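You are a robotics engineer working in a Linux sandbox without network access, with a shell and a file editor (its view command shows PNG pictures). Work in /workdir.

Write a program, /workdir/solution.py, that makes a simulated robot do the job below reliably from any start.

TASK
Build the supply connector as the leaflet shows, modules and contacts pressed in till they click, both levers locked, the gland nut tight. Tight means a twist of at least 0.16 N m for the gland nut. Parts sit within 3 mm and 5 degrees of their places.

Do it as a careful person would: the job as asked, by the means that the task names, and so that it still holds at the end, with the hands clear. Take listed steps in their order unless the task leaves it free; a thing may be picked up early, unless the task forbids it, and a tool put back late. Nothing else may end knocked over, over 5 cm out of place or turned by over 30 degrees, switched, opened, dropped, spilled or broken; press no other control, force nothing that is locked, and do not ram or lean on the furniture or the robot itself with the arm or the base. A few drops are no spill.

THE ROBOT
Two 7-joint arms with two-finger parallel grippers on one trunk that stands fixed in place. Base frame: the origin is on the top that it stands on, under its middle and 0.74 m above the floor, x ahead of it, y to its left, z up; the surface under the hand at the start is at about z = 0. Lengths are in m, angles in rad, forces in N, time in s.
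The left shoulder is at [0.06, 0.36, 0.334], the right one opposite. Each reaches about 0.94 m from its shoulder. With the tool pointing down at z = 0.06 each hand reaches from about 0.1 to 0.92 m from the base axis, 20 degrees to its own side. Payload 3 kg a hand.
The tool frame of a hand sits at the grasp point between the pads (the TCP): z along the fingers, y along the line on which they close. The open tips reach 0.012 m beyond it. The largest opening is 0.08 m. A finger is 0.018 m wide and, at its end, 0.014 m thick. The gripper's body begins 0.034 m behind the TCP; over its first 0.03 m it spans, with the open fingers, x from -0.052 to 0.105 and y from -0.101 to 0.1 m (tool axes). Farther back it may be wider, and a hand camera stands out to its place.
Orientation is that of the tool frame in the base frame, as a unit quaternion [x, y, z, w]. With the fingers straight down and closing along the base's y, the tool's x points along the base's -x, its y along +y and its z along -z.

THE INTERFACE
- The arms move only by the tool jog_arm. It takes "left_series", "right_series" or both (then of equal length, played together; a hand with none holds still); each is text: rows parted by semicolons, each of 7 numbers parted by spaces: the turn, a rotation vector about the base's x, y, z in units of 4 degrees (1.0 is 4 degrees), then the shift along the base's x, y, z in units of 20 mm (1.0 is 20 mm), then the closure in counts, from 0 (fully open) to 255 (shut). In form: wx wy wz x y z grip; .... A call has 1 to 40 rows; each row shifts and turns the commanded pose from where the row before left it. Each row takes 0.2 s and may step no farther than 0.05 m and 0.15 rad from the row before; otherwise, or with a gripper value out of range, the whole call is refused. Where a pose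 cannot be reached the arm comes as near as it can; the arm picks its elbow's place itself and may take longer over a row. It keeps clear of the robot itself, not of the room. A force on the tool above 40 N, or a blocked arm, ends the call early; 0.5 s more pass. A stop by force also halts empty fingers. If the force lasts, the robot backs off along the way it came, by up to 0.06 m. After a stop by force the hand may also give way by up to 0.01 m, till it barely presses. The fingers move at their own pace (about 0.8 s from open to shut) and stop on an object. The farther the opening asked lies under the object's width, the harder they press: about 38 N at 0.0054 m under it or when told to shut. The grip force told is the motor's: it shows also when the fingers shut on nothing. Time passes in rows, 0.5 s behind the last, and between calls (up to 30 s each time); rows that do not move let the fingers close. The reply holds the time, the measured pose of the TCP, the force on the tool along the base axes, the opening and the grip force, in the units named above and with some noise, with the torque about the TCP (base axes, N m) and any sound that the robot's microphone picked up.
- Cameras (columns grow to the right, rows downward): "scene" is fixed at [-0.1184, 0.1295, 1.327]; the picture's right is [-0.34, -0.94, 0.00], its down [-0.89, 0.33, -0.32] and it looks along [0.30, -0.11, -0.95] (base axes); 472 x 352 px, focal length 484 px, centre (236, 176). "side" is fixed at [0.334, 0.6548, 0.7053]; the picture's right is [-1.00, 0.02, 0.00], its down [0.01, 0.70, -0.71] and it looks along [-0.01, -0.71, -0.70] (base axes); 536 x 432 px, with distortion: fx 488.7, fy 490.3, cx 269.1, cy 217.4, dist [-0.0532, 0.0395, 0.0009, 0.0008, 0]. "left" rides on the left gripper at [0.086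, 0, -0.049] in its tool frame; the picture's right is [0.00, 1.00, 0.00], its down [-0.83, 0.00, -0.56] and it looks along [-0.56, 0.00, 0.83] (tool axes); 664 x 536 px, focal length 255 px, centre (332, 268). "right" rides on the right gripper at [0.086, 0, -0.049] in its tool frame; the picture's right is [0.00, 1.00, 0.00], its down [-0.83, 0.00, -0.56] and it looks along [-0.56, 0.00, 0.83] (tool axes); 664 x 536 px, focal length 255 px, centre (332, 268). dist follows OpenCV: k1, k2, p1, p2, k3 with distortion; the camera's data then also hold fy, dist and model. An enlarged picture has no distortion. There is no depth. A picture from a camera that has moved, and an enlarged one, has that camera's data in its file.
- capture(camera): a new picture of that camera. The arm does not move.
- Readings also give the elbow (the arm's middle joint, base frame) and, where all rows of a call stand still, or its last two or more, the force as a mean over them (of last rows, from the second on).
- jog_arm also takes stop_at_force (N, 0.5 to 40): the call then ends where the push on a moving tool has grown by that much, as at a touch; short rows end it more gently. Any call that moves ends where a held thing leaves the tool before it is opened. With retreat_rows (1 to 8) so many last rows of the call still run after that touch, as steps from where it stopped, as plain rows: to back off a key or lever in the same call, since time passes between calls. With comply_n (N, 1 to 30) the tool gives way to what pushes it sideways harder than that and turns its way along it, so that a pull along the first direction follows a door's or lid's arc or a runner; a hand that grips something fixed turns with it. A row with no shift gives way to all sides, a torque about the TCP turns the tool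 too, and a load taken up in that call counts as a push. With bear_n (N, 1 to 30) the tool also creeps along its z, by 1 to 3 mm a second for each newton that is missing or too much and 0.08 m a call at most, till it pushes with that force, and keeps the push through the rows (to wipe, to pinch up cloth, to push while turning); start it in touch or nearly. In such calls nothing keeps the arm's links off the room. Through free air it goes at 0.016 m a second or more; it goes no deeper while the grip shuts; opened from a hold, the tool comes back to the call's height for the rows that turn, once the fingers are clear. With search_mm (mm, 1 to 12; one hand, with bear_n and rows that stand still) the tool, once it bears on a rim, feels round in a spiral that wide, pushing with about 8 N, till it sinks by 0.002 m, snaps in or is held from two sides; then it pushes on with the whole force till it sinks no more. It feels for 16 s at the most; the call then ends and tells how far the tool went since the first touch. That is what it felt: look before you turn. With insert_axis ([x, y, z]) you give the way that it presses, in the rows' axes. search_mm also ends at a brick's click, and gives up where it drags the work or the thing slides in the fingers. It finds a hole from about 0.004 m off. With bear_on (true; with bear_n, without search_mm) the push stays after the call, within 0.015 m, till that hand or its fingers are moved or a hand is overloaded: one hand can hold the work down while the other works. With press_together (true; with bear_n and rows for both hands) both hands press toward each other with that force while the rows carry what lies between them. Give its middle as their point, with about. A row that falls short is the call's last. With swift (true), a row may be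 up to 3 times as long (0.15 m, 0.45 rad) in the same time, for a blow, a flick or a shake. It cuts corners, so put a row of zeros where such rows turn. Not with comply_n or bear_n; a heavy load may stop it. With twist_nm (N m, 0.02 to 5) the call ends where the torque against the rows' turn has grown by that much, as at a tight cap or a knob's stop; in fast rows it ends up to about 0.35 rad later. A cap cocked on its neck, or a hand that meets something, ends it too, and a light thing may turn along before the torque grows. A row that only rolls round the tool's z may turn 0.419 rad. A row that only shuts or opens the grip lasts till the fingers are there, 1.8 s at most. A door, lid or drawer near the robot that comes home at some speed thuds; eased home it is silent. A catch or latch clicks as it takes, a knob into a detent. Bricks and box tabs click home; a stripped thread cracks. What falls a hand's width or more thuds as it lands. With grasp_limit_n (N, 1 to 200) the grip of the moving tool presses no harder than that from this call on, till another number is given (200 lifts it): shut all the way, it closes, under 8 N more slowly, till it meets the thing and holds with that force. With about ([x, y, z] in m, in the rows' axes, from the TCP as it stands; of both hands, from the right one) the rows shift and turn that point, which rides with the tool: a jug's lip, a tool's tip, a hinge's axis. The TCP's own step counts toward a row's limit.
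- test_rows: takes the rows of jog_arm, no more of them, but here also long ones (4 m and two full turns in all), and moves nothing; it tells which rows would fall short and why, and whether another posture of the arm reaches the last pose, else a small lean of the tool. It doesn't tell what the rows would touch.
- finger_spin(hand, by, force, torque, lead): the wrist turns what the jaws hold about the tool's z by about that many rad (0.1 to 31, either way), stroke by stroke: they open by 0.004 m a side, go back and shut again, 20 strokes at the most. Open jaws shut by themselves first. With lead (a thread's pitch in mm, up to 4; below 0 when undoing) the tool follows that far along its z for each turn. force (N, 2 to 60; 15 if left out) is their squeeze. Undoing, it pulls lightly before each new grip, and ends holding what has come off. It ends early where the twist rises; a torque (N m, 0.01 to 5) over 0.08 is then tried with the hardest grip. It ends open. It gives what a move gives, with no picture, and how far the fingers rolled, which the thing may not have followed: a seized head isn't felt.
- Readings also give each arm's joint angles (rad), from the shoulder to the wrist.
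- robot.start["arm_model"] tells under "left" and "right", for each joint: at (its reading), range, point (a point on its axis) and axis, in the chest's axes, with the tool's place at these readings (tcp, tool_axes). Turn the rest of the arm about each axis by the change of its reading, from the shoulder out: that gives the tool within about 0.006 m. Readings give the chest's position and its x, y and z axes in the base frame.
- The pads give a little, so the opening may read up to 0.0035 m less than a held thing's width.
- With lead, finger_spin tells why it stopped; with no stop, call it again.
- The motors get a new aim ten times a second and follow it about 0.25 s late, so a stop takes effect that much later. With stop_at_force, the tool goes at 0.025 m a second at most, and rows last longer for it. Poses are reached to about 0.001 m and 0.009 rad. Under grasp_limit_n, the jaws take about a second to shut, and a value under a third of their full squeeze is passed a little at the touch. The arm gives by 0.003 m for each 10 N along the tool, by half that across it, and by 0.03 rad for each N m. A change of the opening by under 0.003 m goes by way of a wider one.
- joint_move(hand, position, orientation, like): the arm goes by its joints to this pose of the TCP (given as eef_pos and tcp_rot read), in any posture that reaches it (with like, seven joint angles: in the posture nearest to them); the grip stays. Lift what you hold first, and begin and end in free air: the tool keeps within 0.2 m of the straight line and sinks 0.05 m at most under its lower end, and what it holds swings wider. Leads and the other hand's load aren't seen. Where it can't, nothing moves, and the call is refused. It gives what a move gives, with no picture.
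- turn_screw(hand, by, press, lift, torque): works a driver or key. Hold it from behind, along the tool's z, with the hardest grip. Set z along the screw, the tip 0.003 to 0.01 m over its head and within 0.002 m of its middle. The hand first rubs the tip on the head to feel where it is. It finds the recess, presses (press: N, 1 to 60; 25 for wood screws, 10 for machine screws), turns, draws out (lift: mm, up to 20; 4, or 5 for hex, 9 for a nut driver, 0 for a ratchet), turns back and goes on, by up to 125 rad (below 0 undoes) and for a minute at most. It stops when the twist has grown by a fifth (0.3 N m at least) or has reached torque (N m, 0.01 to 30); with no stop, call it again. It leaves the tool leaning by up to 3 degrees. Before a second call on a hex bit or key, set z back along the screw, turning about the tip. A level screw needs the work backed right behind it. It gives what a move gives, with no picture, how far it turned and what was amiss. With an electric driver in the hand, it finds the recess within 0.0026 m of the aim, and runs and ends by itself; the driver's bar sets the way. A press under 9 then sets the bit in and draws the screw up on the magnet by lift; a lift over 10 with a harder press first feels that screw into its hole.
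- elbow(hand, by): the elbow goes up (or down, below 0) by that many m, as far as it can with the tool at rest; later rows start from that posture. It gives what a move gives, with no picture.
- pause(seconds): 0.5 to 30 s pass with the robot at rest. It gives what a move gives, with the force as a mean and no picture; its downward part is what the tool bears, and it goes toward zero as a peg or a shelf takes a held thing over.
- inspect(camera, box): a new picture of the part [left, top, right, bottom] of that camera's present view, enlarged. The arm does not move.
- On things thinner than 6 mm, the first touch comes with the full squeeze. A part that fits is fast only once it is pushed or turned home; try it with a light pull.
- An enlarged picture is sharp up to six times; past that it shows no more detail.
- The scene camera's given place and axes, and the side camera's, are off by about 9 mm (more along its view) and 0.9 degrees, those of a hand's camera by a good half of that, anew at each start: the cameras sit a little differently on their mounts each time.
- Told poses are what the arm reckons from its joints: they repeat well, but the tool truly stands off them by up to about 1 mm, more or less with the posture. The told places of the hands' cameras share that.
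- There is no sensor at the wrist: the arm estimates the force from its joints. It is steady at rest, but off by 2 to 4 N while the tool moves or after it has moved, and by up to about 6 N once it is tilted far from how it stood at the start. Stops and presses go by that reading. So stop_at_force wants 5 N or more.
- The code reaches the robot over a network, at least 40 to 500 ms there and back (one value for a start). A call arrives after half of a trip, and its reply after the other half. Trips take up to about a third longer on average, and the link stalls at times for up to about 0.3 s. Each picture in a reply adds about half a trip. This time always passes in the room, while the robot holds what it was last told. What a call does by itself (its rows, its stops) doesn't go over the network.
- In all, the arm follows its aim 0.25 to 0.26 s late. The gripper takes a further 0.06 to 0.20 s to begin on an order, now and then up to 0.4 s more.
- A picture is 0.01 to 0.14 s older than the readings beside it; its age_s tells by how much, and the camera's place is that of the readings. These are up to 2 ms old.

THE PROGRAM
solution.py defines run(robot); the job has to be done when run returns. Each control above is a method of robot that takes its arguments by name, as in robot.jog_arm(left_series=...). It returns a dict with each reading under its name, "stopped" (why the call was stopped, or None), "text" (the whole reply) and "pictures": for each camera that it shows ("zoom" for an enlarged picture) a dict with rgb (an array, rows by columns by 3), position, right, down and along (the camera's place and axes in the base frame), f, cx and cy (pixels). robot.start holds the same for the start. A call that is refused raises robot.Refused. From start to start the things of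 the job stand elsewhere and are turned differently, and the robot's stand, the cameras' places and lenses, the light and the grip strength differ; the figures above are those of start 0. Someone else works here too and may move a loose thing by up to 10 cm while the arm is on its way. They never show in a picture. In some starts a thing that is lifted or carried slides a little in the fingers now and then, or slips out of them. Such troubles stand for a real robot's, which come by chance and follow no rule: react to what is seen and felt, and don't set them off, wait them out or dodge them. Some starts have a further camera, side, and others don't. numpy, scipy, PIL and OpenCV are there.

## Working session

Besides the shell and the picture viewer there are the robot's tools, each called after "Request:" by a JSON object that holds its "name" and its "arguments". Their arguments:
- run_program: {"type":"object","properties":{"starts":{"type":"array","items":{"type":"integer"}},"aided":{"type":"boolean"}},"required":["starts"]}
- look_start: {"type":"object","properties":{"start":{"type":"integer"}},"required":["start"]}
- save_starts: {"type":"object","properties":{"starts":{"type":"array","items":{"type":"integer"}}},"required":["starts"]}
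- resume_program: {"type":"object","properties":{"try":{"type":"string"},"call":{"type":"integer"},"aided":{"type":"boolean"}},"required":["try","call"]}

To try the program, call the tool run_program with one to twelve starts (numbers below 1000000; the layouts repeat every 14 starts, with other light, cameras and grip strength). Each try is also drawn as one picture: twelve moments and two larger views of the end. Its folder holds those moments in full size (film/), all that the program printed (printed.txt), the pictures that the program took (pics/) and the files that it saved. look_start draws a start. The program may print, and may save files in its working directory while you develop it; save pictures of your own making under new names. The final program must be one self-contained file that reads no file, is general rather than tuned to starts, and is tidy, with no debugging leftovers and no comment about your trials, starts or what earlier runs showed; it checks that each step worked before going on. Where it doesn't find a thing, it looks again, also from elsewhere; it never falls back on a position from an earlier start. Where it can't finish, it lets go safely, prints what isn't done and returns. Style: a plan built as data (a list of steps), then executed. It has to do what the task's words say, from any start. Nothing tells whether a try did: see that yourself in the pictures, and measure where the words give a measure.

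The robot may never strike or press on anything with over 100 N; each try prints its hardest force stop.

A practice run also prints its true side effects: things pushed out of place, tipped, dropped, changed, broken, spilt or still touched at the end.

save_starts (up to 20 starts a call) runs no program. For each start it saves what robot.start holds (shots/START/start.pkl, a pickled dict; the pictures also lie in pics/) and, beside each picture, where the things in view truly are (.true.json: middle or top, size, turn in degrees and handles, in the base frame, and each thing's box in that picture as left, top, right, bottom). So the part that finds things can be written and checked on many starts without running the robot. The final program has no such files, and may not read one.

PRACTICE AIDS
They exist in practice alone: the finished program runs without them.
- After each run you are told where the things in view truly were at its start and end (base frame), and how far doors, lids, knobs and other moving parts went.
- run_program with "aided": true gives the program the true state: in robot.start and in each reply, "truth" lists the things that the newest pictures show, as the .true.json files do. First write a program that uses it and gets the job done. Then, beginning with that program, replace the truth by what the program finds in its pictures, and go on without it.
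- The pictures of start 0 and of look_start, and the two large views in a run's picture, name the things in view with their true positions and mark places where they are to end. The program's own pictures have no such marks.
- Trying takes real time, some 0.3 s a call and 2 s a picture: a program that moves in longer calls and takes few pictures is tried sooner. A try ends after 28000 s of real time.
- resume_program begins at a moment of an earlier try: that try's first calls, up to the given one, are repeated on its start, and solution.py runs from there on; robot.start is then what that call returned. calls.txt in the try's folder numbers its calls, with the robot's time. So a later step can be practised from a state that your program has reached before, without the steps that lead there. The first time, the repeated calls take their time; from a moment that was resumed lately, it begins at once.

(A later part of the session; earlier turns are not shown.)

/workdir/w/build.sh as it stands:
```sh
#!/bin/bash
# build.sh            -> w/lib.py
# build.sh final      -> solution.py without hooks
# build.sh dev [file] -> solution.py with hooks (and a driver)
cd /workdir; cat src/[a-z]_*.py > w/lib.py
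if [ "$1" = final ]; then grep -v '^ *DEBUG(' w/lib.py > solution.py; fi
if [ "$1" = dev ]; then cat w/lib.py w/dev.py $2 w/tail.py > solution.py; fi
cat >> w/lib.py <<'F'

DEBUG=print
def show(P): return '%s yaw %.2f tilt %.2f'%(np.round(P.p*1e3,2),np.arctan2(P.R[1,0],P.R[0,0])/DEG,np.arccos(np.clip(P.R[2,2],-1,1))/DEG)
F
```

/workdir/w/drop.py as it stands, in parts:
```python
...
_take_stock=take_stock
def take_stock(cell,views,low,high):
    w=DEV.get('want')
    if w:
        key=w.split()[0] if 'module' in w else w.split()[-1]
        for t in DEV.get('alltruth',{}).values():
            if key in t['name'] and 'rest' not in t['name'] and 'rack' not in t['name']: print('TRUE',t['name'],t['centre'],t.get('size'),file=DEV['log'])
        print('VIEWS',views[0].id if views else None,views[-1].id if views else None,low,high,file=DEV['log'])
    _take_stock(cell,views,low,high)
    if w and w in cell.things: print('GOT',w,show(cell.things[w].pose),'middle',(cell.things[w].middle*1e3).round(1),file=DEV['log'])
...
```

Request:
{"name": "run_program", "arguments": {"starts": [127,129,130,131,134]}}

```text
start 127: the program ran to its end; ended at 1104 s after 599 calls; force stops 0; side effects: none; picture: runs/064_start127/film.png
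truly, at the start (base frame, m): module frame middle [0.379, -0.127, 0.009], turned -77.0 degrees; red gasket middle [0.218, -0.478, 0.013], turned -78.0 degrees; connector hood middle [0.386, -0.585, 0.04], turned 124.0 degrees; blue gland plug middle [0.214, -0.61, 0.012], turned 105.0 degrees; beige signal module middle [0.385, 0.045, 0.018], turned 37.0 degrees; blue air module middle [0.391, 0.192, 0.018], turned -156.0 degrees; black power module middle [0.051, 0.169, 0.018], turned 45.0 degrees; green data module middle [0.114, -0.032, 0.018], turned 116.0 degrees; orange motor module middle [0.46, -0.124, 0.018], turned 27.0 degrees; white coax module middle [0.444, 0.019, 0.018], turned -96.0 degrees; power contact middle [0.183, -0.356, 0.017], turned 63.0 degrees; gland nut middle [0.222, -0.71, 0.013], turned 2.0 degrees; connector leaflet middle [0.607, -0.157, 0.133], turned -89.0 degrees; left locking lever middle [0.255, -0.077, 0.027], turned to 48.0 degrees (shut 0.0, open 48.0); module tray middle [0.265, 0.115, 0.006], turned -90.0 degrees; contact rack middle [0.37, -0.265, 0.009], turned -90.0 degrees
truly, at the end (base frame, m): module frame middle [0.255, -0.177, 0.049], turned -90.0 degrees; red gasket middle [0.255, -0.18, 0.039], turned -90.0 degrees; connector hood middle [0.255, -0.18, 0.082], turned -91.0 degrees; blue gland plug middle [0.255, -0.18, 0.12], turned 179.0 degrees; beige signal module middle [0.255, -0.129, 0.061], turned 90.0 degrees; blue air module middle [0.255, -0.15, 0.061], turned 90.0 degrees; black power module middle [0.255, -0.171, 0.061], turned 90.0 degrees; green data module middle [0.255, -0.191, 0.061], turned 90.0 degrees; orange motor module middle [0.255, -0.212, 0.061], turned -90.0 degrees; white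 coax module middle [0.255, -0.232, 0.061], turned 90.0 degrees; power contact middle [0.248, -0.171, 0.08], turned -72.0 degrees; power contact middle [0.263, -0.171, 0.08], turned -27.0 degrees; gland nut middle [0.255, -0.18, 0.123], turned -60.0 degrees
truly, parts that move: left locking lever turns from 0 (shut) to 48 (open) degrees: 48 at the start, 0 to 48 on the way, 0.1 at the end; right locking lever turns from 0 (shut) to 48 (open) degrees: 48 at the start, 0 to 48 on the way, 0.2 at the end
The connector is built.

start 129: the program ran to its end; ended at 863 s after 487 calls; force stops 0; side effects: none; picture: runs/064_start129/film.png
truly, at the start (base frame, m): module frame middle [0.355, 0.114, 0.009], turned -87.0 degrees; red gasket middle [0.205, -0.441, 0.013], turned -74.0 degrees; connector hood middle [0.379, -0.441, 0.04], turned 121.0 degrees; blue gland plug middle [0.22, -0.604, 0.012], turned 122.0 degrees; beige signal module middle [0.127, -0.017, 0.018], turned -157.0 degrees; blue air module middle [0.35, -0.16, 0.018], turned -71.0 degrees; black power module middle [0.354, -0.002, 0.018], turned 23.0 degrees; green data module middle [0.411, 0.283, 0.018], turned 63.0 degrees; orange motor module middle [0.125, -0.151, 0.018], turned 141.0 degrees; white coax module middle [0.366, -0.094, 0.018], turned -156.0 degrees; power contact middle [0.418, -0.295, 0.017], turned 128.0 degrees; power contact middle [0.333, -0.628, 0.017], turned -8.0 degrees; gland nut middle [0.277, -0.718, 0.013], turned -120.0 degrees; connector leaflet middle [0.594, -0.268, 0.133], turned -96.0 degrees; contact rack middle [0.37, -0.265, 0.009], turned -90.0 degrees; left locking lever middle [0.255, -0.077, 0.027], turned to 48.0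 degrees (shut 0.0, open 48.0)
truly, at the end (base frame, m): module frame middle [0.256, -0.176, 0.049], turned -90.0 degrees; red gasket middle [0.255, -0.18, 0.039], turned -90.0 degrees; connector hood middle [0.255, -0.18, 0.082], turned -90.0 degrees; blue gland plug middle [0.255, -0.18, 0.12], turned -164.0 degrees; beige signal module middle [0.256, -0.129, 0.061], turned -90.0 degrees; blue air module middle [0.256, -0.149, 0.061], turned -90.0 degrees; black power module middle [0.256, -0.17, 0.061], turned -89.0 degrees; green data module middle [0.256, -0.191, 0.061], turned -90.0 degrees; orange motor module middle [0.256, -0.211, 0.061], turned 90.0 degrees; white coax module middle [0.256, -0.232, 0.061], turned 90.0 degrees; power contact middle [0.249, -0.17, 0.08], turned 110.0 degrees; power contact middle [0.263, -0.17, 0.08], turned 41.0 degrees; gland nut middle [0.255, -0.18, 0.123], turned 180.0 degrees
truly, parts that move: left locking lever turns from 0 (shut) to 48 (open) degrees: 48 at the start, -0 to 48 on the way, 0.1 at the end; right locking lever turns from 0 (shut) to 48 (open) degrees: 48 at the start, -0 to 48 on the way, 0.2 at the end
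The connector is built.

start 130: the program ran to its end; ended at 1104 s after 528 calls; force stops 0; side effects: none; picture: runs/064_start130/film.png
truly, at the start (base frame, m): module frame middle [0.369, -0.101, 0.009], turned -91.0 degrees; red gasket middle [0.172, -0.479, 0.013], turned -68.0 degrees; connector hood middle [0.334, -0.439, 0.04], turned -90.0 degrees; blue gland plug middle [0.458, -0.492, 0.012], turned -54.0 degrees; beige signal module middle [0.434, -0.099, 0.018], turned 38.0 degrees; blue air module middle [0.125, 0.072, 0.018], turned -143.0 degrees; black power module middle [0.246, 0.065, 0.022], turned -122.0 degrees; green data module middle [0.141, 0.277, 0.018], turned -26.0 degrees; orange motor module middle [0.061, -0.087, 0.018], turned -17.0 degrees; white coax module middle [0.374, 0.039, 0.018], turned 42.0 degrees; power contact middle [0.424, -0.285, 0.017], turned -178.0 degrees; power contact middle [0.142, -0.195, 0.017], turned 102.0 degrees; gland nut middle [0.342, -0.605, 0.013], turned 174.0 degrees; connector leaflet middle [0.599, -0.138, 0.133], turned -97.0 degrees; contact rack middle [0.37, -0.265, 0.009], turned -90.0 degrees; left locking lever middle [0.255, -0.077, 0.027], turned to 48.0 degrees (shut 0.0, open 48.0)
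truly, at the end (base frame, m): module frame middle [0.256, -0.177, 0.049], turned -90.0 degrees; red gasket middle [0.255, -0.18, 0.039], turned -90.0 degrees; connector hood middle [0.255, -0.18, 0.082], turned -91.0 degrees; blue gland plug middle [0.254, -0.181, 0.12], turned -11.0 degrees; beige signal module middle [0.256, -0.129, 0.061], turned 90.0 degrees; blue air module middle [0.256, -0.15, 0.061], turned 90.0 degrees; black power module middle [0.256, -0.171, 0.061], turned -90.0 degrees; green data module middle [0.256, -0.191, 0.061], turned 90.0 degrees; orange motor module middle [0.256, -0.212, 0.061], turned 90.0 degrees; white coax module middle [0.256, -0.232, 0.061], turned -90.0 degrees; power contact middle [0.249, -0.171, 0.08], turned -164.0 degrees; power contact middle [0.264, -0.171, 0.08], turned 8.0 degrees; gland nut middle [0.255, -0.18, 0.123], turned -121.0 degrees
truly, parts that move: left locking lever turns from 0 (shut) to 48 (open) degrees: 48 at the start, 0 to 48 on the way, 0.1 at the end; right locking lever turns from 0 (shut) to 48 (open) degrees: 48 at the start, 0.1 to 48 on the way, 0.2 at the end
Trouble with calibrating the left camera: the looks of the left camera at the housing do not agree
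The connector is built.

start 131: the program ran to its end; ended at 1460 s after 675 calls; force stops 1, the hardest at 40 N; side effects: none; picture: runs/064_start131/film.png
truly, at the start (base frame, m): module frame middle [0.37, -0.092, 0.009], turned 108.0 degrees; red gasket middle [0.206, -0.45, 0.013], turned -102.0 degrees; connector hood middle [0.382, -0.453, 0.04], turned 84.0 degrees; blue gland plug middle [0.127, -0.634, 0.012], turned 98.0 degrees; beige signal module middle [0.339, 0.197, 0.022], turned 107.0 degrees; blue air module middle [0.147, -0.113, 0.018], turned 175.0 degrees; black power module middle [0.23, 0.249, 0.018], turned -48.0 degrees; green data module middle [0.098, -0.078, 0.018], turned 96.0 degrees; orange motor module middle [0.294, 0.295, 0.018], turned 158.0 degrees; white coax module middle [0.425, 0.019, 0.018], turned 101.0 degrees; power contact middle [0.414, -0.233, 0.017], turned 179.0 degrees; gland nut middle [0.419, -0.576, 0.013], turned 5.0 degrees; connector leaflet middle [0.594, -0.093, 0.133], turned -95.0 degrees; gasket rest middle [0.206, -0.45, 0.005], turned -102.0 degrees; left locking lever middle [0.255, -0.077, 0.027], turned to 48.0 degrees (shut 0.0, open 48.0); module tray middle [0.309, 0.122, 0.006], turned -90.0 degrees
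truly, at the end (base frame, m): module frame middle [0.255, -0.177, 0.049], turned -90.0 degrees; red gasket middle [0.255, -0.18, 0.039], turned 90.0 degrees; connector hood middle [0.255, -0.18, 0.082], turned -91.0 degrees; blue gland plug middle [0.255, -0.18, 0.12], turned 161.0 degrees; beige signal module middle [0.255, -0.129, 0.061], turned 90.0 degrees; blue air module middle [0.255, -0.15, 0.061], turned 90.0 degrees; black power module middle [0.255, -0.17, 0.061], turned -90.0 degrees; green data module middle [0.255, -0.191, 0.061], turned 90.0 degrees; orange motor module middle [0.255, -0.212, 0.061], turned -90.0 degrees; white coax module middle [0.255, -0.232, 0.061], turned 90.0 degrees; power contact middle [0.248, -0.171, 0.08], turned -165.0 degrees; gland nut middle [0.255, -0.18, 0.123], turned 60.0 degrees
truly, parts that move: left locking lever turns from 0 (shut) to 48 (open) degrees: 48 at the start, 0.1 to 48 on the way, 0.1 at the end; right locking lever turns from 0 (shut) to 48 (open) degrees: 48 at the start, -0 to 48 on the way, 0.1 at the end
Trouble with the beige module in the frame: the beige module has slid in the fingers
Trouble with the beige module in the frame: the beige module slipped out of the fingers
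Trouble with the gasket on the housing: the gasket cannot be brought there as it is held
While clearing the right hand: the gasket cannot be brought there as it is held
While clearing the right hand: the gasket cannot be brought there as it is held
While clearing the right hand: the gasket cannot be brought there as it is held
The connector is built.

start 134: the program ran to its end; ended at 888 s after 489 calls; force stops 0; side effects: none; picture: runs/064_start134/film.png
truly, at the start (base frame, m): module frame middle [0.381, 0.08, 0.009], turned -89.0 degrees; red gasket middle [0.269, -0.274, 0.013], turned -85.0 degrees; connector hood middle [0.268, -0.537, 0.04], turned 175.0 degrees; blue gland plug middle [0.363, -0.306, 0.012], turned 22.0 degrees; beige signal module middle [0.241, 0.173, 0.022], turned 41.0 degrees; blue air module middle [0.171, 0.034, 0.018], turned 119.0 degrees; black power module middle [0.369, 0.26, 0.018], turned -86.0 degrees; green data module middle [0.196, 0.239, 0.022], turned 107.0 degrees; orange motor module middle [0.12, 0.061, 0.018], turned 83.0 degrees; white coax module middle [0.466, 0.335, 0.018], turned -60.0 degrees; power contact middle [0.367, -0.211, 0.017], turned 159.0 degrees; gland nut middle [0.344, -0.386, 0.013], turned -81.0 degrees; connector leaflet middle [0.611, -0.131, 0.133], turned -107.0 degrees; contact rack middle [0.37, -0.115, 0.009], turned -90.0 degrees; right locking lever middle [0.255, -0.133, 0.027], turned to 48.0 degrees (shut 0.0, open 48.0); gasket rest middle [0.269, -0.274, 0.005], turned -85.0 degrees
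truly, at the end (base frame, m): module frame middle [0.254, -0.027, 0.049], turned -90.0 degrees; red gasket middle [0.255, -0.03, 0.039], turned 90.0 degrees; connector hood middle [0.255, -0.029, 0.082], turned -91.0 degrees; blue gland plug middle [0.255, -0.029, 0.12], turned 20.0 degrees; beige signal module middle [0.254, 0.021, 0.061], turned 90.0 degrees; blue air module middle [0.254, 0.0, 0.061], turned 90.0 degrees; black power module middle [0.254, -0.021, 0.061], turned -90.0 degrees; green data module middle [0.254, -0.041, 0.061], turned -90.0 degrees; orange motor module middle [0.254, -0.062, 0.061], turned 90.0 degrees; white coax module middle [0.254, -0.082, 0.061], turned 90.0 degrees; gland nut middle [0.255, -0.029, 0.123], turned -1.0 degrees
truly, parts that move: right locking lever turns from 0 (shut) to 48 (open) degrees: 48 at the start, 0 to 48 on the way, 0.1 at the end; left locking lever turns from 0 (shut) to 48 (open) degrees: 48 at the start, -0 to 48 on the way, -0 at the end
The connector is built.
```

```bash
cd /workdir; cat w/brief.sh; w/brief.sh 064_start131 "the beige module in the frame 0" "the blue module in the frame" | cut -c1-190 | head -70; grep -n "40 N\|stopped\|Stopped" runs/064_start131/calls.log | cut -c1-330 | grep -v "grown" | head
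```

```text
#!/bin/bash
# brief.sh RUN FROM TO
awk "/===== $2/,/===== ${3:-zzzz}/" ../runs/$1/calls.log | grep -a -E "^(held|in |push|search \[|Trouble|=====|loose|gripped|     view|host|seated|pressed|While|Putting|    exam|pick|nut|spun|swung|BUG)" | sed 's/, Nudge.*//; s/np.float64//' | cut -c1-${W:-140} | paste -sd'|' | sed 's/|     view \([0-9]*\)|\(held\|loose\|host\|seated\|    exam\)/|\1 \2/g; s/|     view [0-9]*//g' | tr '|' '\n'

271:123 t=226.8 jog_arm left {'left_series': 9, 'stop_at_force': 6} p [401.3 -79.3  39.8] F [-0.1, -2.7, 1.2] open 29.5 g 20.9  stopped in row 9 (left hand): the force on the tool changed by as much as was asked; the commanded pose now lies on the row's line, as far along as the tool got
293:137 t=251.5 joint_move left {} p [ 254.6 -130.7  129.8] F [0.5, -1.7, 0.6] open 0.0 g 15.0 q [0.616, 0.325, 0.562, 2.293, -0.319, 0.599, -0.152] drift 0.04 stopped (left hand): the held thing left the tool; the commanded pose is now the measured one
369:182 t=337.5 jog_arm left {'left_series': 11, 'stop_at_force': 10} p [ 255.8 -124.3   84.8] F [2.6, -1.1, 1.7] open 29.5 g 21.0  stopped in row 7 (left hand): the force on the tool changed by as much as was asked; the commanded pose now lies on the row's line, as far along as the tool got
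372:184 t=342.2 jog_arm left {'left_series': 4, 'bear_n': 12, 'search_mm': 4, 'insert_axis': [0.0, 0.0, -1.0]} p [ 255.6 -123.5   75.4] F [0.5, -0.5, 2.2] open 29.5 g 21.2  the left tool went since the first touch: [-0.0003, 0.0008, -0.0087] | stopped in row 4 (left hand): it sank and bears again, or is held from two sides; the 
391:193 t=361.3 jog_arm left {'left_series': 20, 'stop_at_force': 22} p [ 256.  -130.1   91.6] F [-0.2, -1.5, 1.2] open 0.0 g 14.6  heard: snap | stopped in row 18 (left hand): the force on the tool changed by as much as was asked; the commanded pose now lies on the row's line, as far along as the tool got
430:214 t=399.8 jog_arm left {'left_series': 13, 'stop_at_force': 10} p [ 255.3 -151.    85.4] F [-0.4, -1.2, 2.7] open 29.8 g 21.4  stopped in row 7 (left hand): the force on the tool changed by as much as was asked; the commanded pose now lies on the row's line, as far along as the tool got
433:216 t=405.2 jog_arm left {'left_series': 4, 'bear_n': 12, 'search_mm': 4, 'insert_axis': [0.0, 0.0, -1.0]} p [ 255.6 -150.4   73.1] F [0.1, -0.9, 1.8] open 29.8 g 20.9  the left tool went since the first touch: [0.0002, 0.0006, -0.0122] | heard: snap | stopped in row 4 (left hand): it sank and bears again, or is held from tw
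443:218 t=409.0 jog_arm left {'left_series': 9, 'stop_at_force': 22} p [ 255.5 -150.9   72.8] F [-0.5, -0.6, 1.3] open 29.8 g 21.1  stopped in row 7 (left hand): the force on the tool changed by as much as was asked; the commanded pose now lies on the row's line, as far along as the tool got
490:248 t=463.0 jog_arm right {'right_series': 13, 'stop_at_force': 10} p [ 255.  -170.5   85.2] F [0.7, -1.6, 0.9] open 29.8 g 21.0  stopped in row 6 (right hand): the force on the tool changed by as much as was asked; the commanded pose now lies on the row's line, as far along as the tool got
493:250 t=468.9 jog_arm right {'right_series': 4, 'bear_n': 12, 'search_mm': 4, 'insert_axis': [0.0, 0.0, -1.0]} p [ 255.1 -170.2   73.2] F [2.0, -1.6, 3.6] open 29.8 g 20.7  the right tool went since the first touch: [-0.0002, 0.0002, -0.0055] | heard: snap | stopped in row 4 (right hand): it sank and bears again, or is held frawk: fatal: cannot open file `../runs/064_start131/calls.log' for reading: No such file or directory
```

```bash
cd /workdir; w/brief.sh 064_start131 "the gasket on the housing 0" "the hood on the housing" | cut -c1-190 | head -70; echo; w/brief.sh 064_start134 "the first contact in the black module 0" "the gasket on the housing" | cut -c1-170 | grep "push\|====\|pressed"
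```

```text
awk: fatal: cannot open file `../runs/064_start131/calls.log' for reading: No such file or directory
awk: fatal: cannot open file `../runs/064_start134/calls.log' for reading: No such file or directory
```

```bash
cd /workdir/w; ./brief.sh 064_start131 "the gasket on the housing 0" "the hood on the housing" | head -50; echo; ./brief.sh 064_start134 "the first contact in the black module 0" "the gasket on the housing" | grep "push\|====\|pressed"; grep -a -n "stopped" ../runs/064_start131/calls.log | grep -a -v "changed by as much\|it sank\|left the tool" | cut -c1-420
```

```text
===== the gasket on the housing 0 step 14 cpu 172 rss 516
pick gasket None
pick gasket ('right', '[ 0.  79.5 14. ] yaw 180.00 tilt 180.00', 21, (14.2)
119 loose gasket [ 204.98 -449.62   10.1 ] yaw 168.37 tilt 0.00 moved [0.3 0.9 0.1] 0.73 321
gripped 4.0 [0.3512 0.382  0.4968]
120 held gasket moved [ 16.9  -1.2 -12.5] [-0.1  9.4  0.2] 0.81 191
Trouble with the gasket on the housing: the gasket cannot be brought there as it is held
While clearing the right hand: the gasket cannot be brought there as it is held
While clearing the right hand: the gasket cannot be brought there as it is held
While clearing the right hand: the gasket cannot be brought there as it is held
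===== the gasket on the housing 1 step 14 cpu 211 rss 516
128     examined 4 level [ 203.92 -450.27   10.6 ] yaw 168.41 tilt 0.00 0.74 askew [ 203.9  -450.32   10.58] yaw 168.45 tilt 0.37 0.75 729
pick gasket None
pick gasket ('right', '[ 10.  -79.5  14. ] yaw -0.00 tilt 180.00', 21, (14.8)
129 loose gasket [ 204.29 -450.03   10.35] yaw -11.57 tilt 0.00 moved [ 0.4  0.2 -0.2] 0.74 304
gripped 4.0 [-0.1462 -0.2845  0.4499]
130 held gasket moved [-0.6 -0.   1.4] [-0.2 -0.2  0.1] 0.59 213
pick gasket ('right', '[  0. -20.  14.] yaw 90.00 tilt 180.00', 73, (14.9)
pick gasket ('left', '[  0. -20.  14.] yaw 90.00 tilt 180.00', 73, (10.3)
pick gasket None
pick gasket ('left', '[  0. -20.  14.] yaw 90.00 tilt 180.00', 73, (10.6)
pick gasket ('left', '[  0. -20.  14.] yaw 90.00 tilt 180.00', 73, (10.3)
131 held gasket moved [ 1.8 -0.2 -0.2] [-0.1  0.8  0.7] 0.54 210
135     examined 4 level [ 400.4  -120.43    0.34] yaw -179.18 tilt 0.00 0.83 askew [ 400.39 -120.44    0.32] yaw -179.18 tilt 0.34 0.83 672
pick gasket ('left', '[  0. -20.  13.] yaw 90.00 tilt 180.00', 73, (9.6)
136 loose gasket [ 400.63 -120.65    0.29] yaw 0.78 tilt 0.00 moved [ 0.2 -0.2 -0. ] 0.74 256
gripped 41.2 [ 0.1971  0.0437 -0.1917]
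137 held gasket moved [ 0.1 -0.1  1.5] [ 0.3 -1.1 -0. ] 0.54 212
138 held gasket moved [-0.1  0.   0.7] [-0.4  1.9  0.3] 0.57 209
139 host housing [ 254.45 -180.81    0.35] yaw -0.12 tilt 0.00 moved [0.2 0.1 0.3] 0.65 350
140 held gasket moved [ 0.  -0.  -2.4] [ 0.3 -0.7 -0. ] 0.63 255
141 host housing [ 254.86 -180.76    0.14] yaw -0.04 tilt 0.00 moved [0.6 0.1 0.1] 0.70 353
142 held gasket moved [ 0. -0.  0.] [-0.2 -0.   0. ] 0.64 250
143 host housing [ 254.67 -180.57    0.19] yaw -0.06 tilt 0.00 moved [0.4 0.3 0.2] 0.71 316
144 held gasket moved [ 0.   0.1 -0.1] [ 0.4 -0.  -0.1] 0.66 226
145 host housing [ 254.73 -180.83    0.44] yaw -0.07 tilt 0.00 moved [0.5 0.1 0.4] 0.53 292
in [-0.3 -0.8  1.8] [-0.1 -1.4  1.1] lift 0.0
146 host housing [ 255.24 -181.1     0.44] yaw -0.24 tilt 0.00 moved [ 1.  -0.2  0.4] 0.63 269
push 8 [ 0.4 -0.5 -0.4] [-0.1 -2.6  1.4] 0
pressed -0.4 [-0.1 -2.6  1.4] 0
147 host housing [ 254.7  -180.63    0.72] yaw -0.11 tilt 0.00 moved [0.4 0.3 0.7] 0.71 234
push 8 [ 0.5  0.1 -0.4] [0.6 0.3 2.6] 0
pressed -0.4 [0.6 0.3 2.6] 0
148 host housing [ 254.69 -180.63    0.75] yaw -0.14 tilt 0.00 moved [0.4 0.3 0.7] 0.70 234
seated gasket [ 254.26 -181.64   35.64] yaw -0.06 tilt 0.00 [-0.4 -1.  -1.1] 0.90 78 clicks 0
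===== the hood on the housing 0 step 15 cpu 273 rss 516

===== the first contact in the black module 0 step 12 cpu 108 rss 508
push 25 [ 0.3 -0.7 -1.4] [ 1.  -1.5  1.6] 1
===== the second contact in the black module 0 step 13 cpu 123 rss 508
push 25 [ 0.8  0.3 -2.1] [0.6 3.2 3.6] 1
===== the gasket on the housing 0 step 14 cpu 129 rss 508
1048:581 t=1194.9 jog_arm right {'right_series': 14, 'stop_at_force': 20} p [254.8 -83.9  69.7] F [0.9, -1.7, 1.7] open 67.0 g 21.1  stops so far: 1, the hardest at 40 N | stopped in row 10 (right hand): the force on the tool passed its limit at 40 N (the readings are from after the stop); the commanded pose is now the measured one
1049:swung [ 0.1  0.4 -0.7] [ 0.9 -1.7  1.7] 0.067 48.0 stopped in row 10 (right hand): the force on the tool passed its limit at 40 N (the readings are from after the stop); the commanded pose is now the measured one
1190:667 t=1434.8 finger_spin left {'by': 20.0, 'force': 15, 'torque': 0.3, 'lead': 1.5} p [ 253.9 -179.4  124.8] F [-0.7, -0.8, 0.2] open 52.1 g 0.1  stops so far: 1, the hardest at 40 N | fingers rolled: 18.518 | strokes: 8 | stopped: the twist at the wrist rose to the torque asked for
1201:stopped: the twist at the wrist rose to the torque asked for
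1202:668 t=1450.1 finger_spin left {'by': 3.0, 'force': 15, 'torque': 0.3, 'lead': 1.5} p [ 255.  -178.8  124.7] F [-0.2, -0.8, 0.7] open 53.6 g 0.0  stops so far: 1, the hardest at 40 N | fingers rolled: 0.768 | strokes: 2 | stopped: the twist at the wrist rose to the torque asked for
1213:stopped: the twist at the wrist rose to the torque asked for
```

```bash
cd /workdir/runs; for r in 063_* 064_*; do grep -a -B2 "^swung" $r/calls.log | grep -a "jog_arm\|swung" | sed 's/the commanded pose.*//; s/the force on the tool//; s/t=[0-9.]* jog_arm//; s/_series//; s/stops so far[^|]*|//' | cut -c1-170; done | head -64
```

```text
467  right {'right': 11, 'stop_at_force': 30} p [255.   22.6  64.8] F [-4.2, -1.6, -4.2] open 66.9 g 34.9  stops so far: 1, the hardest at 43 N
468  right {'right': 14, 'stop_at_force': 20} p [254.8  17.9  69. ] F [-1.5, 2.6, -3.2] open 66.9 g 34.4   stopped in row 9 (right hand):  changed by as much as was asked
swung [-0.2  0.6 -2. ] [-1.5  2.6 -3.2] 0.0669 48.0 stopped in row 9 (right hand):  changed by as much as was asked; 
485  left {'left': 11, 'stop_at_force': 30} p [ 255.2 -182.    63.8] F [-3.3, 1.1, -4.6] open 66.9 g 35.1  stops so far: 1, the hardest at 43 N
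486  left {'left': 14, 'stop_at_force': 20} p [ 255.1 -177.4   68.2] F [-1.2, -3.9, -6.0] open 66.9 g 34.9   stopped in row 9 (left hand):  changed by as much as was aske
swung [-0.6 -1.1 -2.2] [-1.2 -3.9 -6. ] 0.0669 44.0 stopped in row 9 (left hand):  changed by as much as was asked; 
530  right {'right': 11, 'stop_at_force': 30} p [255.4 120.2  63.1] F [0.5, -0.4, -2.4] open 66.9 g 32.2  
531  right {'right': 14, 'stop_at_force': 20} p [255.4 117.5  65.6] F [1.1, 3.0, -4.4] open 66.9 g 32.0  stopped in row 8 (right hand):  changed by as much as was asked; 
swung [ 0.   2.2 -4. ] [ 1.1  3.  -4.4] 0.0669 44.0 stopped in row 8 (right hand):  changed by as much as was asked; 
547  left {'left': 11, 'stop_at_force': 30} p [255.  -81.   63.8] F [-1.5, 1.7, -5.7] open 66.9 g 31.9  
548  left {'left': 14, 'stop_at_force': 20} p [254.8 -77.   67.3] F [-1.2, -2.6, -5.4] open 66.9 g 32.0  stopped in row 8 (left hand):  changed by as much as was asked; 
swung [ 0.1 -1.4 -2.9] [-1.2 -2.6 -5.4] 0.0669 44.0 stopped in row 8 (left hand):  changed by as much as was asked; 
454  right {'right': 11, 'stop_at_force': 30} p [254.9  21.1  63.7] F [-2.0, 1.0, -7.5] open 66.9 g 37.2  
455  right {'right': 14, 'stop_at_force': 20} p [255.   17.8  67.2] F [-2.9, 0.4, -7.7] open 66.8 g 37.7  stopped in row 8 (right hand):  changed by as much as was asked;
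swung [-0.   1.7 -3.2] [-2.9  0.4 -7.7] 0.0668 44.0 stopped in row 8 (right hand):  changed by as much as was asked; 
472  left {'left': 11, 'stop_at_force': 30} p [ 254.6 -183.    64.5] F [3.4, -3.6, -7.0] open 66.9 g 38.2  
473  left {'left': 14, 'stop_at_force': 20} p [ 254.5 -177.8   69.2] F [1.6, -4.5, -5.1] open 66.8 g 38.5  stopped in row 10 (left hand):  changed by as much as was asked
swung [ 0.3 -0.5 -1.9] [ 1.6 -4.5 -5.1] 0.0668 48.0 stopped in row 10 (left hand):  changed by as much as was asked; 
436  right {'right': 11, 'stop_at_force': 30} p [255.  122.1  64.1] F [-2.8, -0.8, -3.0] open 67.0 g 23.7  
437  right {'right': 14, 'stop_at_force': 20} p [254.9 117.9  67.5] F [0.6, 2.7, -3.8] open 67.0 g 24.0  stopped in row 8 (right hand):  changed by as much as was asked; 
swung [-0.2  1.9 -2.8] [ 0.6  2.7 -3.8] 0.067 44.0 stopped in row 8 (right hand):  changed by as much as was asked; 
455  left {'left': 11, 'stop_at_force': 30} p [255.2 -81.9  64.5] F [-2.1, 0.7, -1.4] open 67.0 g 24.2  
456  left {'left': 14, 'stop_at_force': 20} p [255.1 -78.2  68. ] F [0.0, -3.3, -4.4] open 67.0 g 24.6  stopped in row 8 (left hand):  changed by as much as was asked; 
swung [-0.8 -1.4 -3.2] [ 0.  -3.3 -4.4] 0.067 44.0 stopped in row 8 (left hand):  changed by as much as was asked; 
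458  right {'right': 11, 'stop_at_force': 30} p [254.4  22.5  64.8] F [-2.5, 2.8, -3.5] open 66.9 g 36.6  
459  right {'right': 14, 'stop_at_force': 20} p [254.5  17.8  68.9] F [-0.4, 1.8, -6.2] open 66.9 g 36.6  stopped in row 9 (right hand):  changed by as much as was asked;
swung [-0.1  1.  -2.1] [-0.4  1.8 -6.2] 0.0669 44.0 stopped in row 9 (right hand):  changed by as much as was asked; 
475  left {'left': 11, 'stop_at_force': 30} p [ 255.  -181.6   64.3] F [-2.7, -0.1, -5.7] open 66.9 g 36.7  
476  left {'left': 14, 'stop_at_force': 20} p [ 254.9 -177.5   68.4] F [-0.2, -1.2, -5.6] open 66.9 g 37.2  stopped in row 9 (left hand):  changed by as much as was asked
swung [-0.3 -1.3 -2.5] [-0.2 -1.2 -5.6] 0.0669 44.0 stopped in row 9 (left hand):  changed by as much as was asked; 
502  right {'right': 11, 'stop_at_force': 30} p [255.4 -77.7  65.2] F [2.0, 1.2, 0.0] open 67.0 g 24.5  
503  right {'right': 14, 'stop_at_force': 20} p [255.6 -81.7  68.8] F [0.2, 2.0, -3.4] open 67.0 g 24.5  stopped in row 9 (right hand):  changed by as much as was asked; 
swung [ 0.3  1.5 -2.2] [ 0.2  2.  -3.4] 0.067 44.0 stopped in row 9 (right hand):  changed by as much as was asked; 
517  right {'right': 11, 'stop_at_force': 30} p [ 256.1 -282.9   68.8] F [-2.0, 2.3, -0.6] open 67.5 g 24.9  
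518  right {'right': 14, 'stop_at_force': 20} p [ 256.3 -277.8   73.5] F [-2.8, 0.3, 2.0] open 67.5 g 24.6  stopped in row 10 (right hand):  changed by as much as was ask
swung [ 0.1 -0.1 -0.4] [-2.8  0.3  2. ] 0.0675 48.0 stopped in row 10 (right hand):  changed by as much as was asked; 
390  right {'right': 11, 'stop_at_force': 30} p [254.9 -77.8  64.7] F [2.0, 1.4, -8.8] open 66.9 g 37.8  head pan, tilt: [-0.3, 1.059]
391  right {'right': 14, 'stop_at_force': 20} p [255.  -82.5  69.2] F [3.0, 1.5, -4.2] open 66.9 g 37.8  head pan, tilt: [-0.3, 1.059] | stopped in row 10 (right hand):  
swung [ 0.1  0.8 -1.9] [ 3.   1.5 -4.2] 0.0669 48.0 stopped in row 10 (right hand):  changed by as much as was asked; 
404  right {'right': 11, 'stop_at_force': 30} p [ 255.7 -282.7   66.2] F [-7.8, 1.6, -6.5] open 67.2 g 36.6  head pan, tilt: [-0.3, 1.059]
405  right {'right': 14, 'stop_at_force': 20} p [ 255.9 -276.3   72.1] F [1.1, 10.5, -11.4] open 67.5 g 37.3  head pan, tilt: [-0.3, 1.059] | stopped in row 11 (right han
swung [ 0.3  0.  -1.4] [  1.1  10.5 -11.4] 0.0675 48.0 stopped in row 11 (right hand):  changed by as much as was asked; 
438  right {'right': 11, 'stop_at_force': 30} p [255.1 -78.   63.9] F [1.2, -1.9, -1.8] open 66.9 g 31.2  
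439  right {'right': 14, 'stop_at_force': 20} p [255.1 -82.1  67.6] F [0.3, 0.0, -2.1] open 66.9 g 31.3  stopped in row 9 (right hand):  changed by as much as was asked; 
swung [ 0.5  1.7 -2.6] [ 0.3  0.  -2.1] 0.0669 44.0 stopped in row 9 (right hand):  changed by as much as was asked; 
452  right {'right': 11, 'stop_at_force': 30} p [ 255.8 -283.8   66.5] F [-4.1, 0.2, -3.9] open 67.5 g 30.2  
453  right {'right': 14, 'stop_at_force': 20} p [ 255.7 -278.    71.9] F [-1.3, 0.0, -1.5] open 67.5 g 30.5  stopped in row 10 (right hand):  changed by as much as was as
swung [ 0.2 -0.2 -0.9] [-1.3  0.  -1.5] 0.0675 48.0 stopped in row 10 (right hand):  changed by as much as was asked; 
580  right {'right': 11, 'stop_at_force': 30} p [254.9 -79.   64.8] F [1.2, -4.4, -1.5] open 67.0 g 20.4  
581  right {'right': 14, 'stop_at_force': 20} p [254.8 -83.9  69.7] F [0.9, -1.7, 1.7] open 67.0 g 21.1   stopped in row 10 (right hand):  passed its limit at 40 N (the r
swung [ 0.1  0.4 -0.7] [ 0.9 -1.7  1.7] 0.067 48.0 stopped in row 10 (right hand):  passed its limit at 40 N (the readings are from after the stop); 
594  right {'right': 11, 'stop_at_force': 30} p [ 255.2 -281.8   66.3] F [-0.8, -0.9, -1.8] open 67.6 g 19.7  stops so far: 1, the hardest at 40 N
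595  right {'right': 14, 'stop_at_force': 20} p [ 255.2 -272.5   74.9] F [-2.4, -12.6, -8.9] open 67.6 g 20.4  stops so far: 1, the hardest at 40 N
swung [0.4 3.5 3.1] [ -2.4 -12.6  -8.9] 0.0676 52.0 True
394  right {'right': 11, 'stop_at_force': 30} p [255.2  72.   63.9] F [-0.6, -2.0, -2.8] open 66.9 g 25.5  
395  right {'right': 14, 'stop_at_force': 20} p [255.1  68.   67.5] F [0.8, 1.2, -5.4] open 66.9 g 25.3  stopped in row 8 (right hand):  changed by as much as was asked; 
swung [ 0.4  1.7 -2.8] [ 0.8  1.2 -5.4] 0.0669 44.0 stopped in row 8 (right hand):  changed by as much as was asked; 
413  left {'left': 11, 'stop_at_force': 30} p [ 254.9 -129.9   63.5] F [3.4, 2.3, -2.2] open 66.9 g 25.0  
414  left {'left': 14, 'stop_at_force': 20} p [ 254.8 -126.9   66.3] F [0.8, 1.6, -2.2] open 66.9 g 24.8  stopped in row 8 (left hand):  changed by as much as was asked; 
swung [ 1.  -1.3 -3.9] [ 0.8  1.6 -2.2] 0.0669 44.0 stopped in row 8 (left hand):  changed by as much as was asked; 
```

```bash
cd /workdir/w; python - <<'E'
s=open('drop.py').read()
s=s.replace("def take_stock(cell,views,low,high):","def take_stock(cell,views,glimpses):").replace("views[-1].id if views else None,low,high,file","views[-1].id if views else None,file").replace("_take_stock(cell,views,low,high)","_take_stock(cell,views,glimpses)")
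open('drop.py','w').write(s)
E
./build.sh dev w/drop.py; cat dl.sh
```

```text
#!/bin/bash
# dl.sh RUN from-pattern : drop log
sed -n "/${2:-.}/,\$p" /workdir/runs/$1/calls.log | grep "^DROP\|^TRUE\|^GOT\|^VIEWS\|^Trouble\|examined\|^pick\|^loose\|^gripped\|^  cand\|^  round" | uniq | sed 's/np.float64//; s/, Nudge(skew=0.0, offset=0.0, leeway=0.0)//; s/Trouble with [^:]*:/T:/' | cut -c1-${W:-150}
```

Request:
{"name": "run_program", "arguments": {"starts": [142,152], "aided": true}}

```text
start 142: the program ran to its end; ended at 2367 s after 1065 calls; force stops 0; side effects: none; picture: runs/065_start142/film.png
truly, at the start (base frame, m): module frame middle [0.368, 0.004, 0.009], turned 89.0 degrees; red gasket middle [0.277, -0.366, 0.013], turned -96.0 degrees; connector hood middle [0.426, -0.464, 0.04], turned 149.0 degrees; blue gland plug middle [0.151, -0.23, 0.012], turned 119.0 degrees; beige signal module middle [0.07, -0.058, 0.018], turned 19.0 degrees; blue air module middle [0.042, 0.129, 0.018], turned 60.0 degrees; black power module middle [0.248, 0.132, 0.022], turned -81.0 degrees; green data module middle [0.334, 0.137, 0.022], turned -60.0 degrees; orange motor module middle [0.304, 0.342, 0.018], turned -170.0 degrees; white coax module middle [0.151, 0.235, 0.018], turned 136.0 degrees; power contact middle [0.433, 0.159, 0.017], turned 3.0 degrees; power contact middle [0.441, -0.105, 0.017], turned 41.0 degrees; gland nut middle [0.253, -0.55, 0.013], turned -73.0 degrees; connector leaflet middle [0.61, -0.064, 0.133], turned -98.0 degrees; contact rack middle [0.37, -0.165, 0.009], turned -90.0 degrees; left locking lever middle [0.255, 0.023, 0.027], turned to 48.0 degrees (shut 0.0, open 48.0)
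truly, at the end (base frame, m): module frame middle [0.256, -0.077, 0.049], turned -90.0 degrees; red gasket middle [0.277, -0.366, 0.013], turned -96.0 degrees; connector hood middle [0.426, -0.464, 0.04], turned 149.0 degrees; blue gland plug middle [0.151, -0.23, 0.012], turned 119.0 degrees; beige signal module middle [0.256, -0.029, 0.061], turned 90.0 degrees; blue air module middle [0.256, -0.05, 0.061], turned -90.0 degrees; black power module middle [0.256, -0.07, 0.061], turned 89.0 degrees; green data module middle [0.256, -0.091, 0.061], turned 91.0 degrees; orange motor module middle [0.256, -0.112, 0.061], turned -90.0 degrees; white coax module middle [0.256, -0.132, 0.061], turned -90.0 degrees; power contact middle [0.433, 0.159, 0.017], turned 3.0 degrees; power contact middle [0.337, -0.141, 0.006], turned 160.0 degrees; gland nut middle [0.253, -0.55, 0.013], turned -73.0 degrees
truly, parts that move: left locking lever turns from 0 (shut) to 48 (open) degrees: 48 at the start, 48 to 48 on the way, 48 at the end; right locking lever turns from 0 (shut) to 48 (open) degrees: 48 at the start, 48 to 48 on the way, 48 at the end
Trouble with calibrating the left camera: the looks of the left camera at the housing do not agree
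Trouble with the frame in the housing: the frame is not where it was
Trouble with the frame in the housing: the frame slipped out of the fingers
Trouble with the beige module in the frame: the beige module slipped out of the fingers
Trouble with the blue module in the frame: the blue module slipped out of the fingers
Trouble with the black module in the frame: the black module slipped out of the fingers
Trouble with the green module in the frame: the green module slipped out of the fingers
Trouble with the green module in the frame: the green module slipped out of the fingers
Trouble with the orange module in the frame: the orange module slipped out of the fingers
Trouble with the white module in the frame: the white module slipped out of the fingers
Trouble with the white module in the frame: no free way for the left arm
Trouble with the first contact in the black module: the first contact slipped out of the fingers
Trouble with the first contact in the black module: the first contact cannot be gripped where it seems to lie
Trouble with the first contact in the black module: the first contact cannot be gripped where it seems to lie
Trouble with the first contact in the black module: the first contact cannot be gripped where it seems to lie
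Trouble with the first contact in the black module: the first contact cannot be gripped where it seems to lie
Trouble with the first contact in the black module: the first contact cannot be gripped where it seems to lie
Trouble with the first contact in the black module: the first contact cannot be gripped where it seems to lie
Not done: the first contact in the black module; the second contact in the black module; the gasket on the housing; the hood on the housing; locking the left le

start 152: the program ran to its end; ended at 820 s after 394 calls; force stops 0; side effects: none; picture: runs/065_start152/film.png
truly, at the start (base frame, m): module frame middle [0.399, -0.016, 0.009], turned 137.0 degrees; red gasket middle [0.197, -0.343, 0.013], turned -93.0 degrees; connector hood middle [0.374, -0.474, 0.04], turned 140.0 degrees; blue gland plug middle [0.253, -0.586, 0.012], turned 18.0 degrees; beige signal module middle [0.456, 0.159, 0.018], turned -37.0 degrees; blue air module middle [0.284, 0.396, 0.018], turned -19.0 degrees; black power module middle [0.296, 0.175, 0.022], turned 128.0 degrees; green data module middle [0.427, 0.088, 0.018], turned -110.0 degrees; orange motor module middle [0.241, 0.208, 0.022], turned 52.0 degrees; white coax module middle [0.057, 0.163, 0.018], turned 90.0 degrees; power contact middle [0.163, -0.008, 0.017], turned 91.0 degrees; power contact middle [0.32, -0.22, 0.017], turned 148.0 degrees; gland nut middle [0.329, -0.346, 0.013], turned 21.0 degrees; connector leaflet middle [0.607, -0.102, 0.133], turned -95.0 degrees
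truly, at the end (base frame, m): module frame middle [0.255, -0.077, 0.049], turned -90.0 degrees; red gasket middle [0.197, -0.343, 0.013], turned -93.0 degrees; connector hood middle [0.374, -0.474, 0.04], turned 140.0 degrees; blue gland plug middle [0.253, -0.586, 0.012], turned 18.0 degrees; beige signal module middle [0.255, -0.029, 0.061], turned -90.0 degrees; blue air module middle [0.248, 0.016, 0.025], turned -88.0 degrees; black power module middle [0.296, 0.175, 0.022], turned 128.0 degrees; green data module middle [0.427, 0.088, 0.018], turned -110.0 degrees; orange motor module middle [0.241, 0.208, 0.022], turned 52.0 degrees; white coax module middle [0.057, 0.163, 0.018], turned 90.0 degrees; power contact middle [0.163, -0.008, 0.017], turned 91.0 degrees; power contact middle [0.32, -0.22, 0.017], turned 148.0 degrees; gland nut middle [0.329, -0.346, 0.013], turned 21.0 degrees
truly, parts that move: left locking lever turns from 0 (shut) to 48 (open) degrees: 48 at the start, 48 to 48 on the way, 48 at the end; right locking lever turns from 0 (shut) to 48 (open) degrees: 48 at the start, 48 to 48 on the way, 48 at the end
Trouble with the frame in the housing: the frame slipped out of the fingers
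Trouble with the beige module in the frame: the beige module slipped out of the fingers
Trouble with the blue module in the frame: the blue module slipped out of the fingers
Trouble with the blue module in the frame: the blue module cannot be gripped where it seems to lie
Trouble with the blue module in the frame: the blue module cannot be gripped where it seems to lie
Trouble with the blue module in the frame: the blue module cannot be gripped where it seems to lie
Trouble with the blue module in the frame: the blue module cannot be gripped where it seems to lie
Trouble with the blue module in the frame: the blue module cannot be gripped where it seems to lie
Trouble with the blue module in the frame: the blue module cannot be gripped where it seems to lie
Not done: the blue module in the frame; the black module in the frame; the green module in the frame; the orange module in the frame; the white module in the fr
```

```bash
cd /workdir/w; ./dl.sh 065_start142 "DROP first contact" | grep -v "^pick first contact None\|cand" | head -24; ./dl.sh 065_start152 "DROP blue" | grep -v "^pick blue module None\|cand"| head -20; cat t71.py | head -30; ls ../runs/065_start142/*.pkl | grep "/s" | tail -8 | xargs -n1 basename | tr '\n' ' '; ls ../runs/065_start152/*.pkl | grep "/s" | tail -8 | xargs -n1 basename | tr '\n' ' '
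```

```text
DROP first contact from [ 370.83 -107.57   84.94] yaw 38.70 tilt 1.18 at 0.33
T: the first contact slipped out of the fingers
TRUE power contact [0.433, 0.159, 0.017] [0.011, 0.011, 0.034]
TRUE power contact [0.337, -0.141, 0.006] [0.011, 0.011, 0.034]
VIEWS 265 268
    examined 4 level [ 342.17 -125.64    5.79] yaw -19.79 tilt 90.00 0.58 askew [ 342.15 -125.68    5.7 ] yaw -19.64 tilt 89.72 0.58 218
GOT first contact [ 342.17 -125.64    5.79] yaw -19.79 tilt 90.00 middle [ 336.2 -142.2    5.8]
T: the first contact cannot be gripped where it seems to lie
TRUE power contact [0.433, 0.159, 0.017] [0.011, 0.011, 0.034]
TRUE power contact [0.337, -0.141, 0.006] [0.011, 0.011, 0.034]
VIEWS 273 276
    examined 4 level [ 342.   -125.84    5.93] yaw 158.43 tilt 90.00 0.59 askew [ 342.01 -125.87    5.86] yaw 158.18 tilt 89.79 0.59 217
GOT first contact [ 342.   -125.84    5.93] yaw 158.43 tilt 90.00 middle [ 336.1 -142.4    5.9]
T: the first contact cannot be gripped where it seems to lie
TRUE power contact [0.433, 0.159, 0.017] [0.011, 0.011, 0.034]
TRUE power contact [0.337, -0.141, 0.006] [0.011, 0.011, 0.034]
VIEWS 281 284
    examined 4 level [ 342.06 -125.77    5.86] yaw 160.28 tilt 90.00 0.59 askew [ 342.1  -125.85    5.6 ] yaw 159.62 tilt 89.31 0.55 219
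GOT first contact [ 342.06 -125.77    5.86] yaw 160.28 tilt 90.00 middle [ 336.1 -142.3    5.9]
T: the first contact cannot be gripped where it seems to lie
TRUE power contact [0.433, 0.159, 0.017] [0.011, 0.011, 0.034]
TRUE power contact [0.337, -0.141, 0.006] [0.011, 0.011, 0.034]
VIEWS 289 292
    examined 4 level [ 342.17 -125.71    5.91] yaw -19.84 tilt 90.00 0.59 askew [ 342.14 -125.78    5.86] yaw -19.75 tilt 89.85 0.59 217
DROP blue module from [277.46  19.25 102.53] yaw -14.73 tilt 3.21 at 0.86
T: the blue module slipped out of the fingers
TRUE blue gland plug [0.253, -0.586, 0.012] [0.019, 0.019, 0.024]
TRUE blue air module [0.248, 0.016, 0.025] [0.018, 0.03, 0.036]
VIEWS 91 94
    examined 4 level [230.02  15.27  25.04] yaw 22.49 tilt 90.00 0.58 askew [230.1   15.28  24.82] yaw 22.50 tilt 89.51 0.58 313
  round blue module [0.41 0.39] [0.15 0.15]
GOT blue module [230.07  15.27  25.04] yaw 22.51 tilt 90.00 middle [248.5  16.1  25. ]
T: the blue module cannot be gripped where it seems to lie
TRUE blue gland plug [0.253, -0.586, 0.012] [0.019, 0.019, 0.024]
TRUE blue air module [0.248, 0.016, 0.025] [0.018, 0.03, 0.036]
VIEWS 99 102
    examined 4 level [229.96  15.17  25.12] yaw -117.48 tilt 90.00 0.58 askew [229.84  15.14  25.32] yaw 62.47 tilt 90.30 0.58 303
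  round blue module [0.42 0.38] [0.15 0.15]
GOT blue module [230.03  15.18  25.12] yaw -117.49 tilt 90.00 middle [248.4  15.9  25.1]
T: the blue module cannot be gripped where it seems to lie
TRUE blue gland plug [0.253, -0.586, 0.012] [0.019, 0.019, 0.024]
TRUE blue air module [0.248, 0.016, 0.025] [0.018, 0.03, 0.036]
VIEWS 107 110
    examined 4 level [229.86  15.34  25.26] yaw -102.26 tilt 90.00 0.58 askew [229.85  15.31  25.29] yaw -102.23 tilt 90.05 0.58 304
import sys
from dbg import *
run=sys.argv[1]; p=np.array(list(map(float,sys.argv[2].split(','))))*MM; lo,hi=int(sys.argv[3]),int(sys.argv[4])
out=[]
for n in range(lo,min(hi,count(run))+1):
    v=load(run,n)
    if v.holds(p,40) and not v.blinds.hide(p[None],v.pose.p)[0]: out.append((v.pixel_size(p),n,v))
print([(n,round(s*1e3,2)) for s,n,v in out])
ims=[];seen=set()
for s,n,v in sorted(out,key=lambda e:e[0]):
    key=tuple(np.round(v.pose.p/.03))
    if key in seen: continue
    seen.add(key); c=v.project(p); r=.045/s
    M=np.array([[160/r,0,160-c[0]*160/r],[0,160/r,160-c[1]*160/r]])
    g=cv2.warpAffine(np.ascontiguousarray(v.rgb[...,::-1]),M,(320,320),flags=cv2.INTER_CUBIC); ims.append(label((255*(g/255.)**.6).astype(np.uint8),str(n)))
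grid(ims[:8],4)
s6_1.pkl s7_0.pkl s7_1.pkl s8_0.pkl s8_1.pkl s9_0.pkl s9_1.pkl s9_2.pkl s6_1.pkl s7_0.pkl s7_1.pkl s7_2.pkl s7_3.pkl s7_4.pkl s7_5.pkl s7_6.pkl 
```

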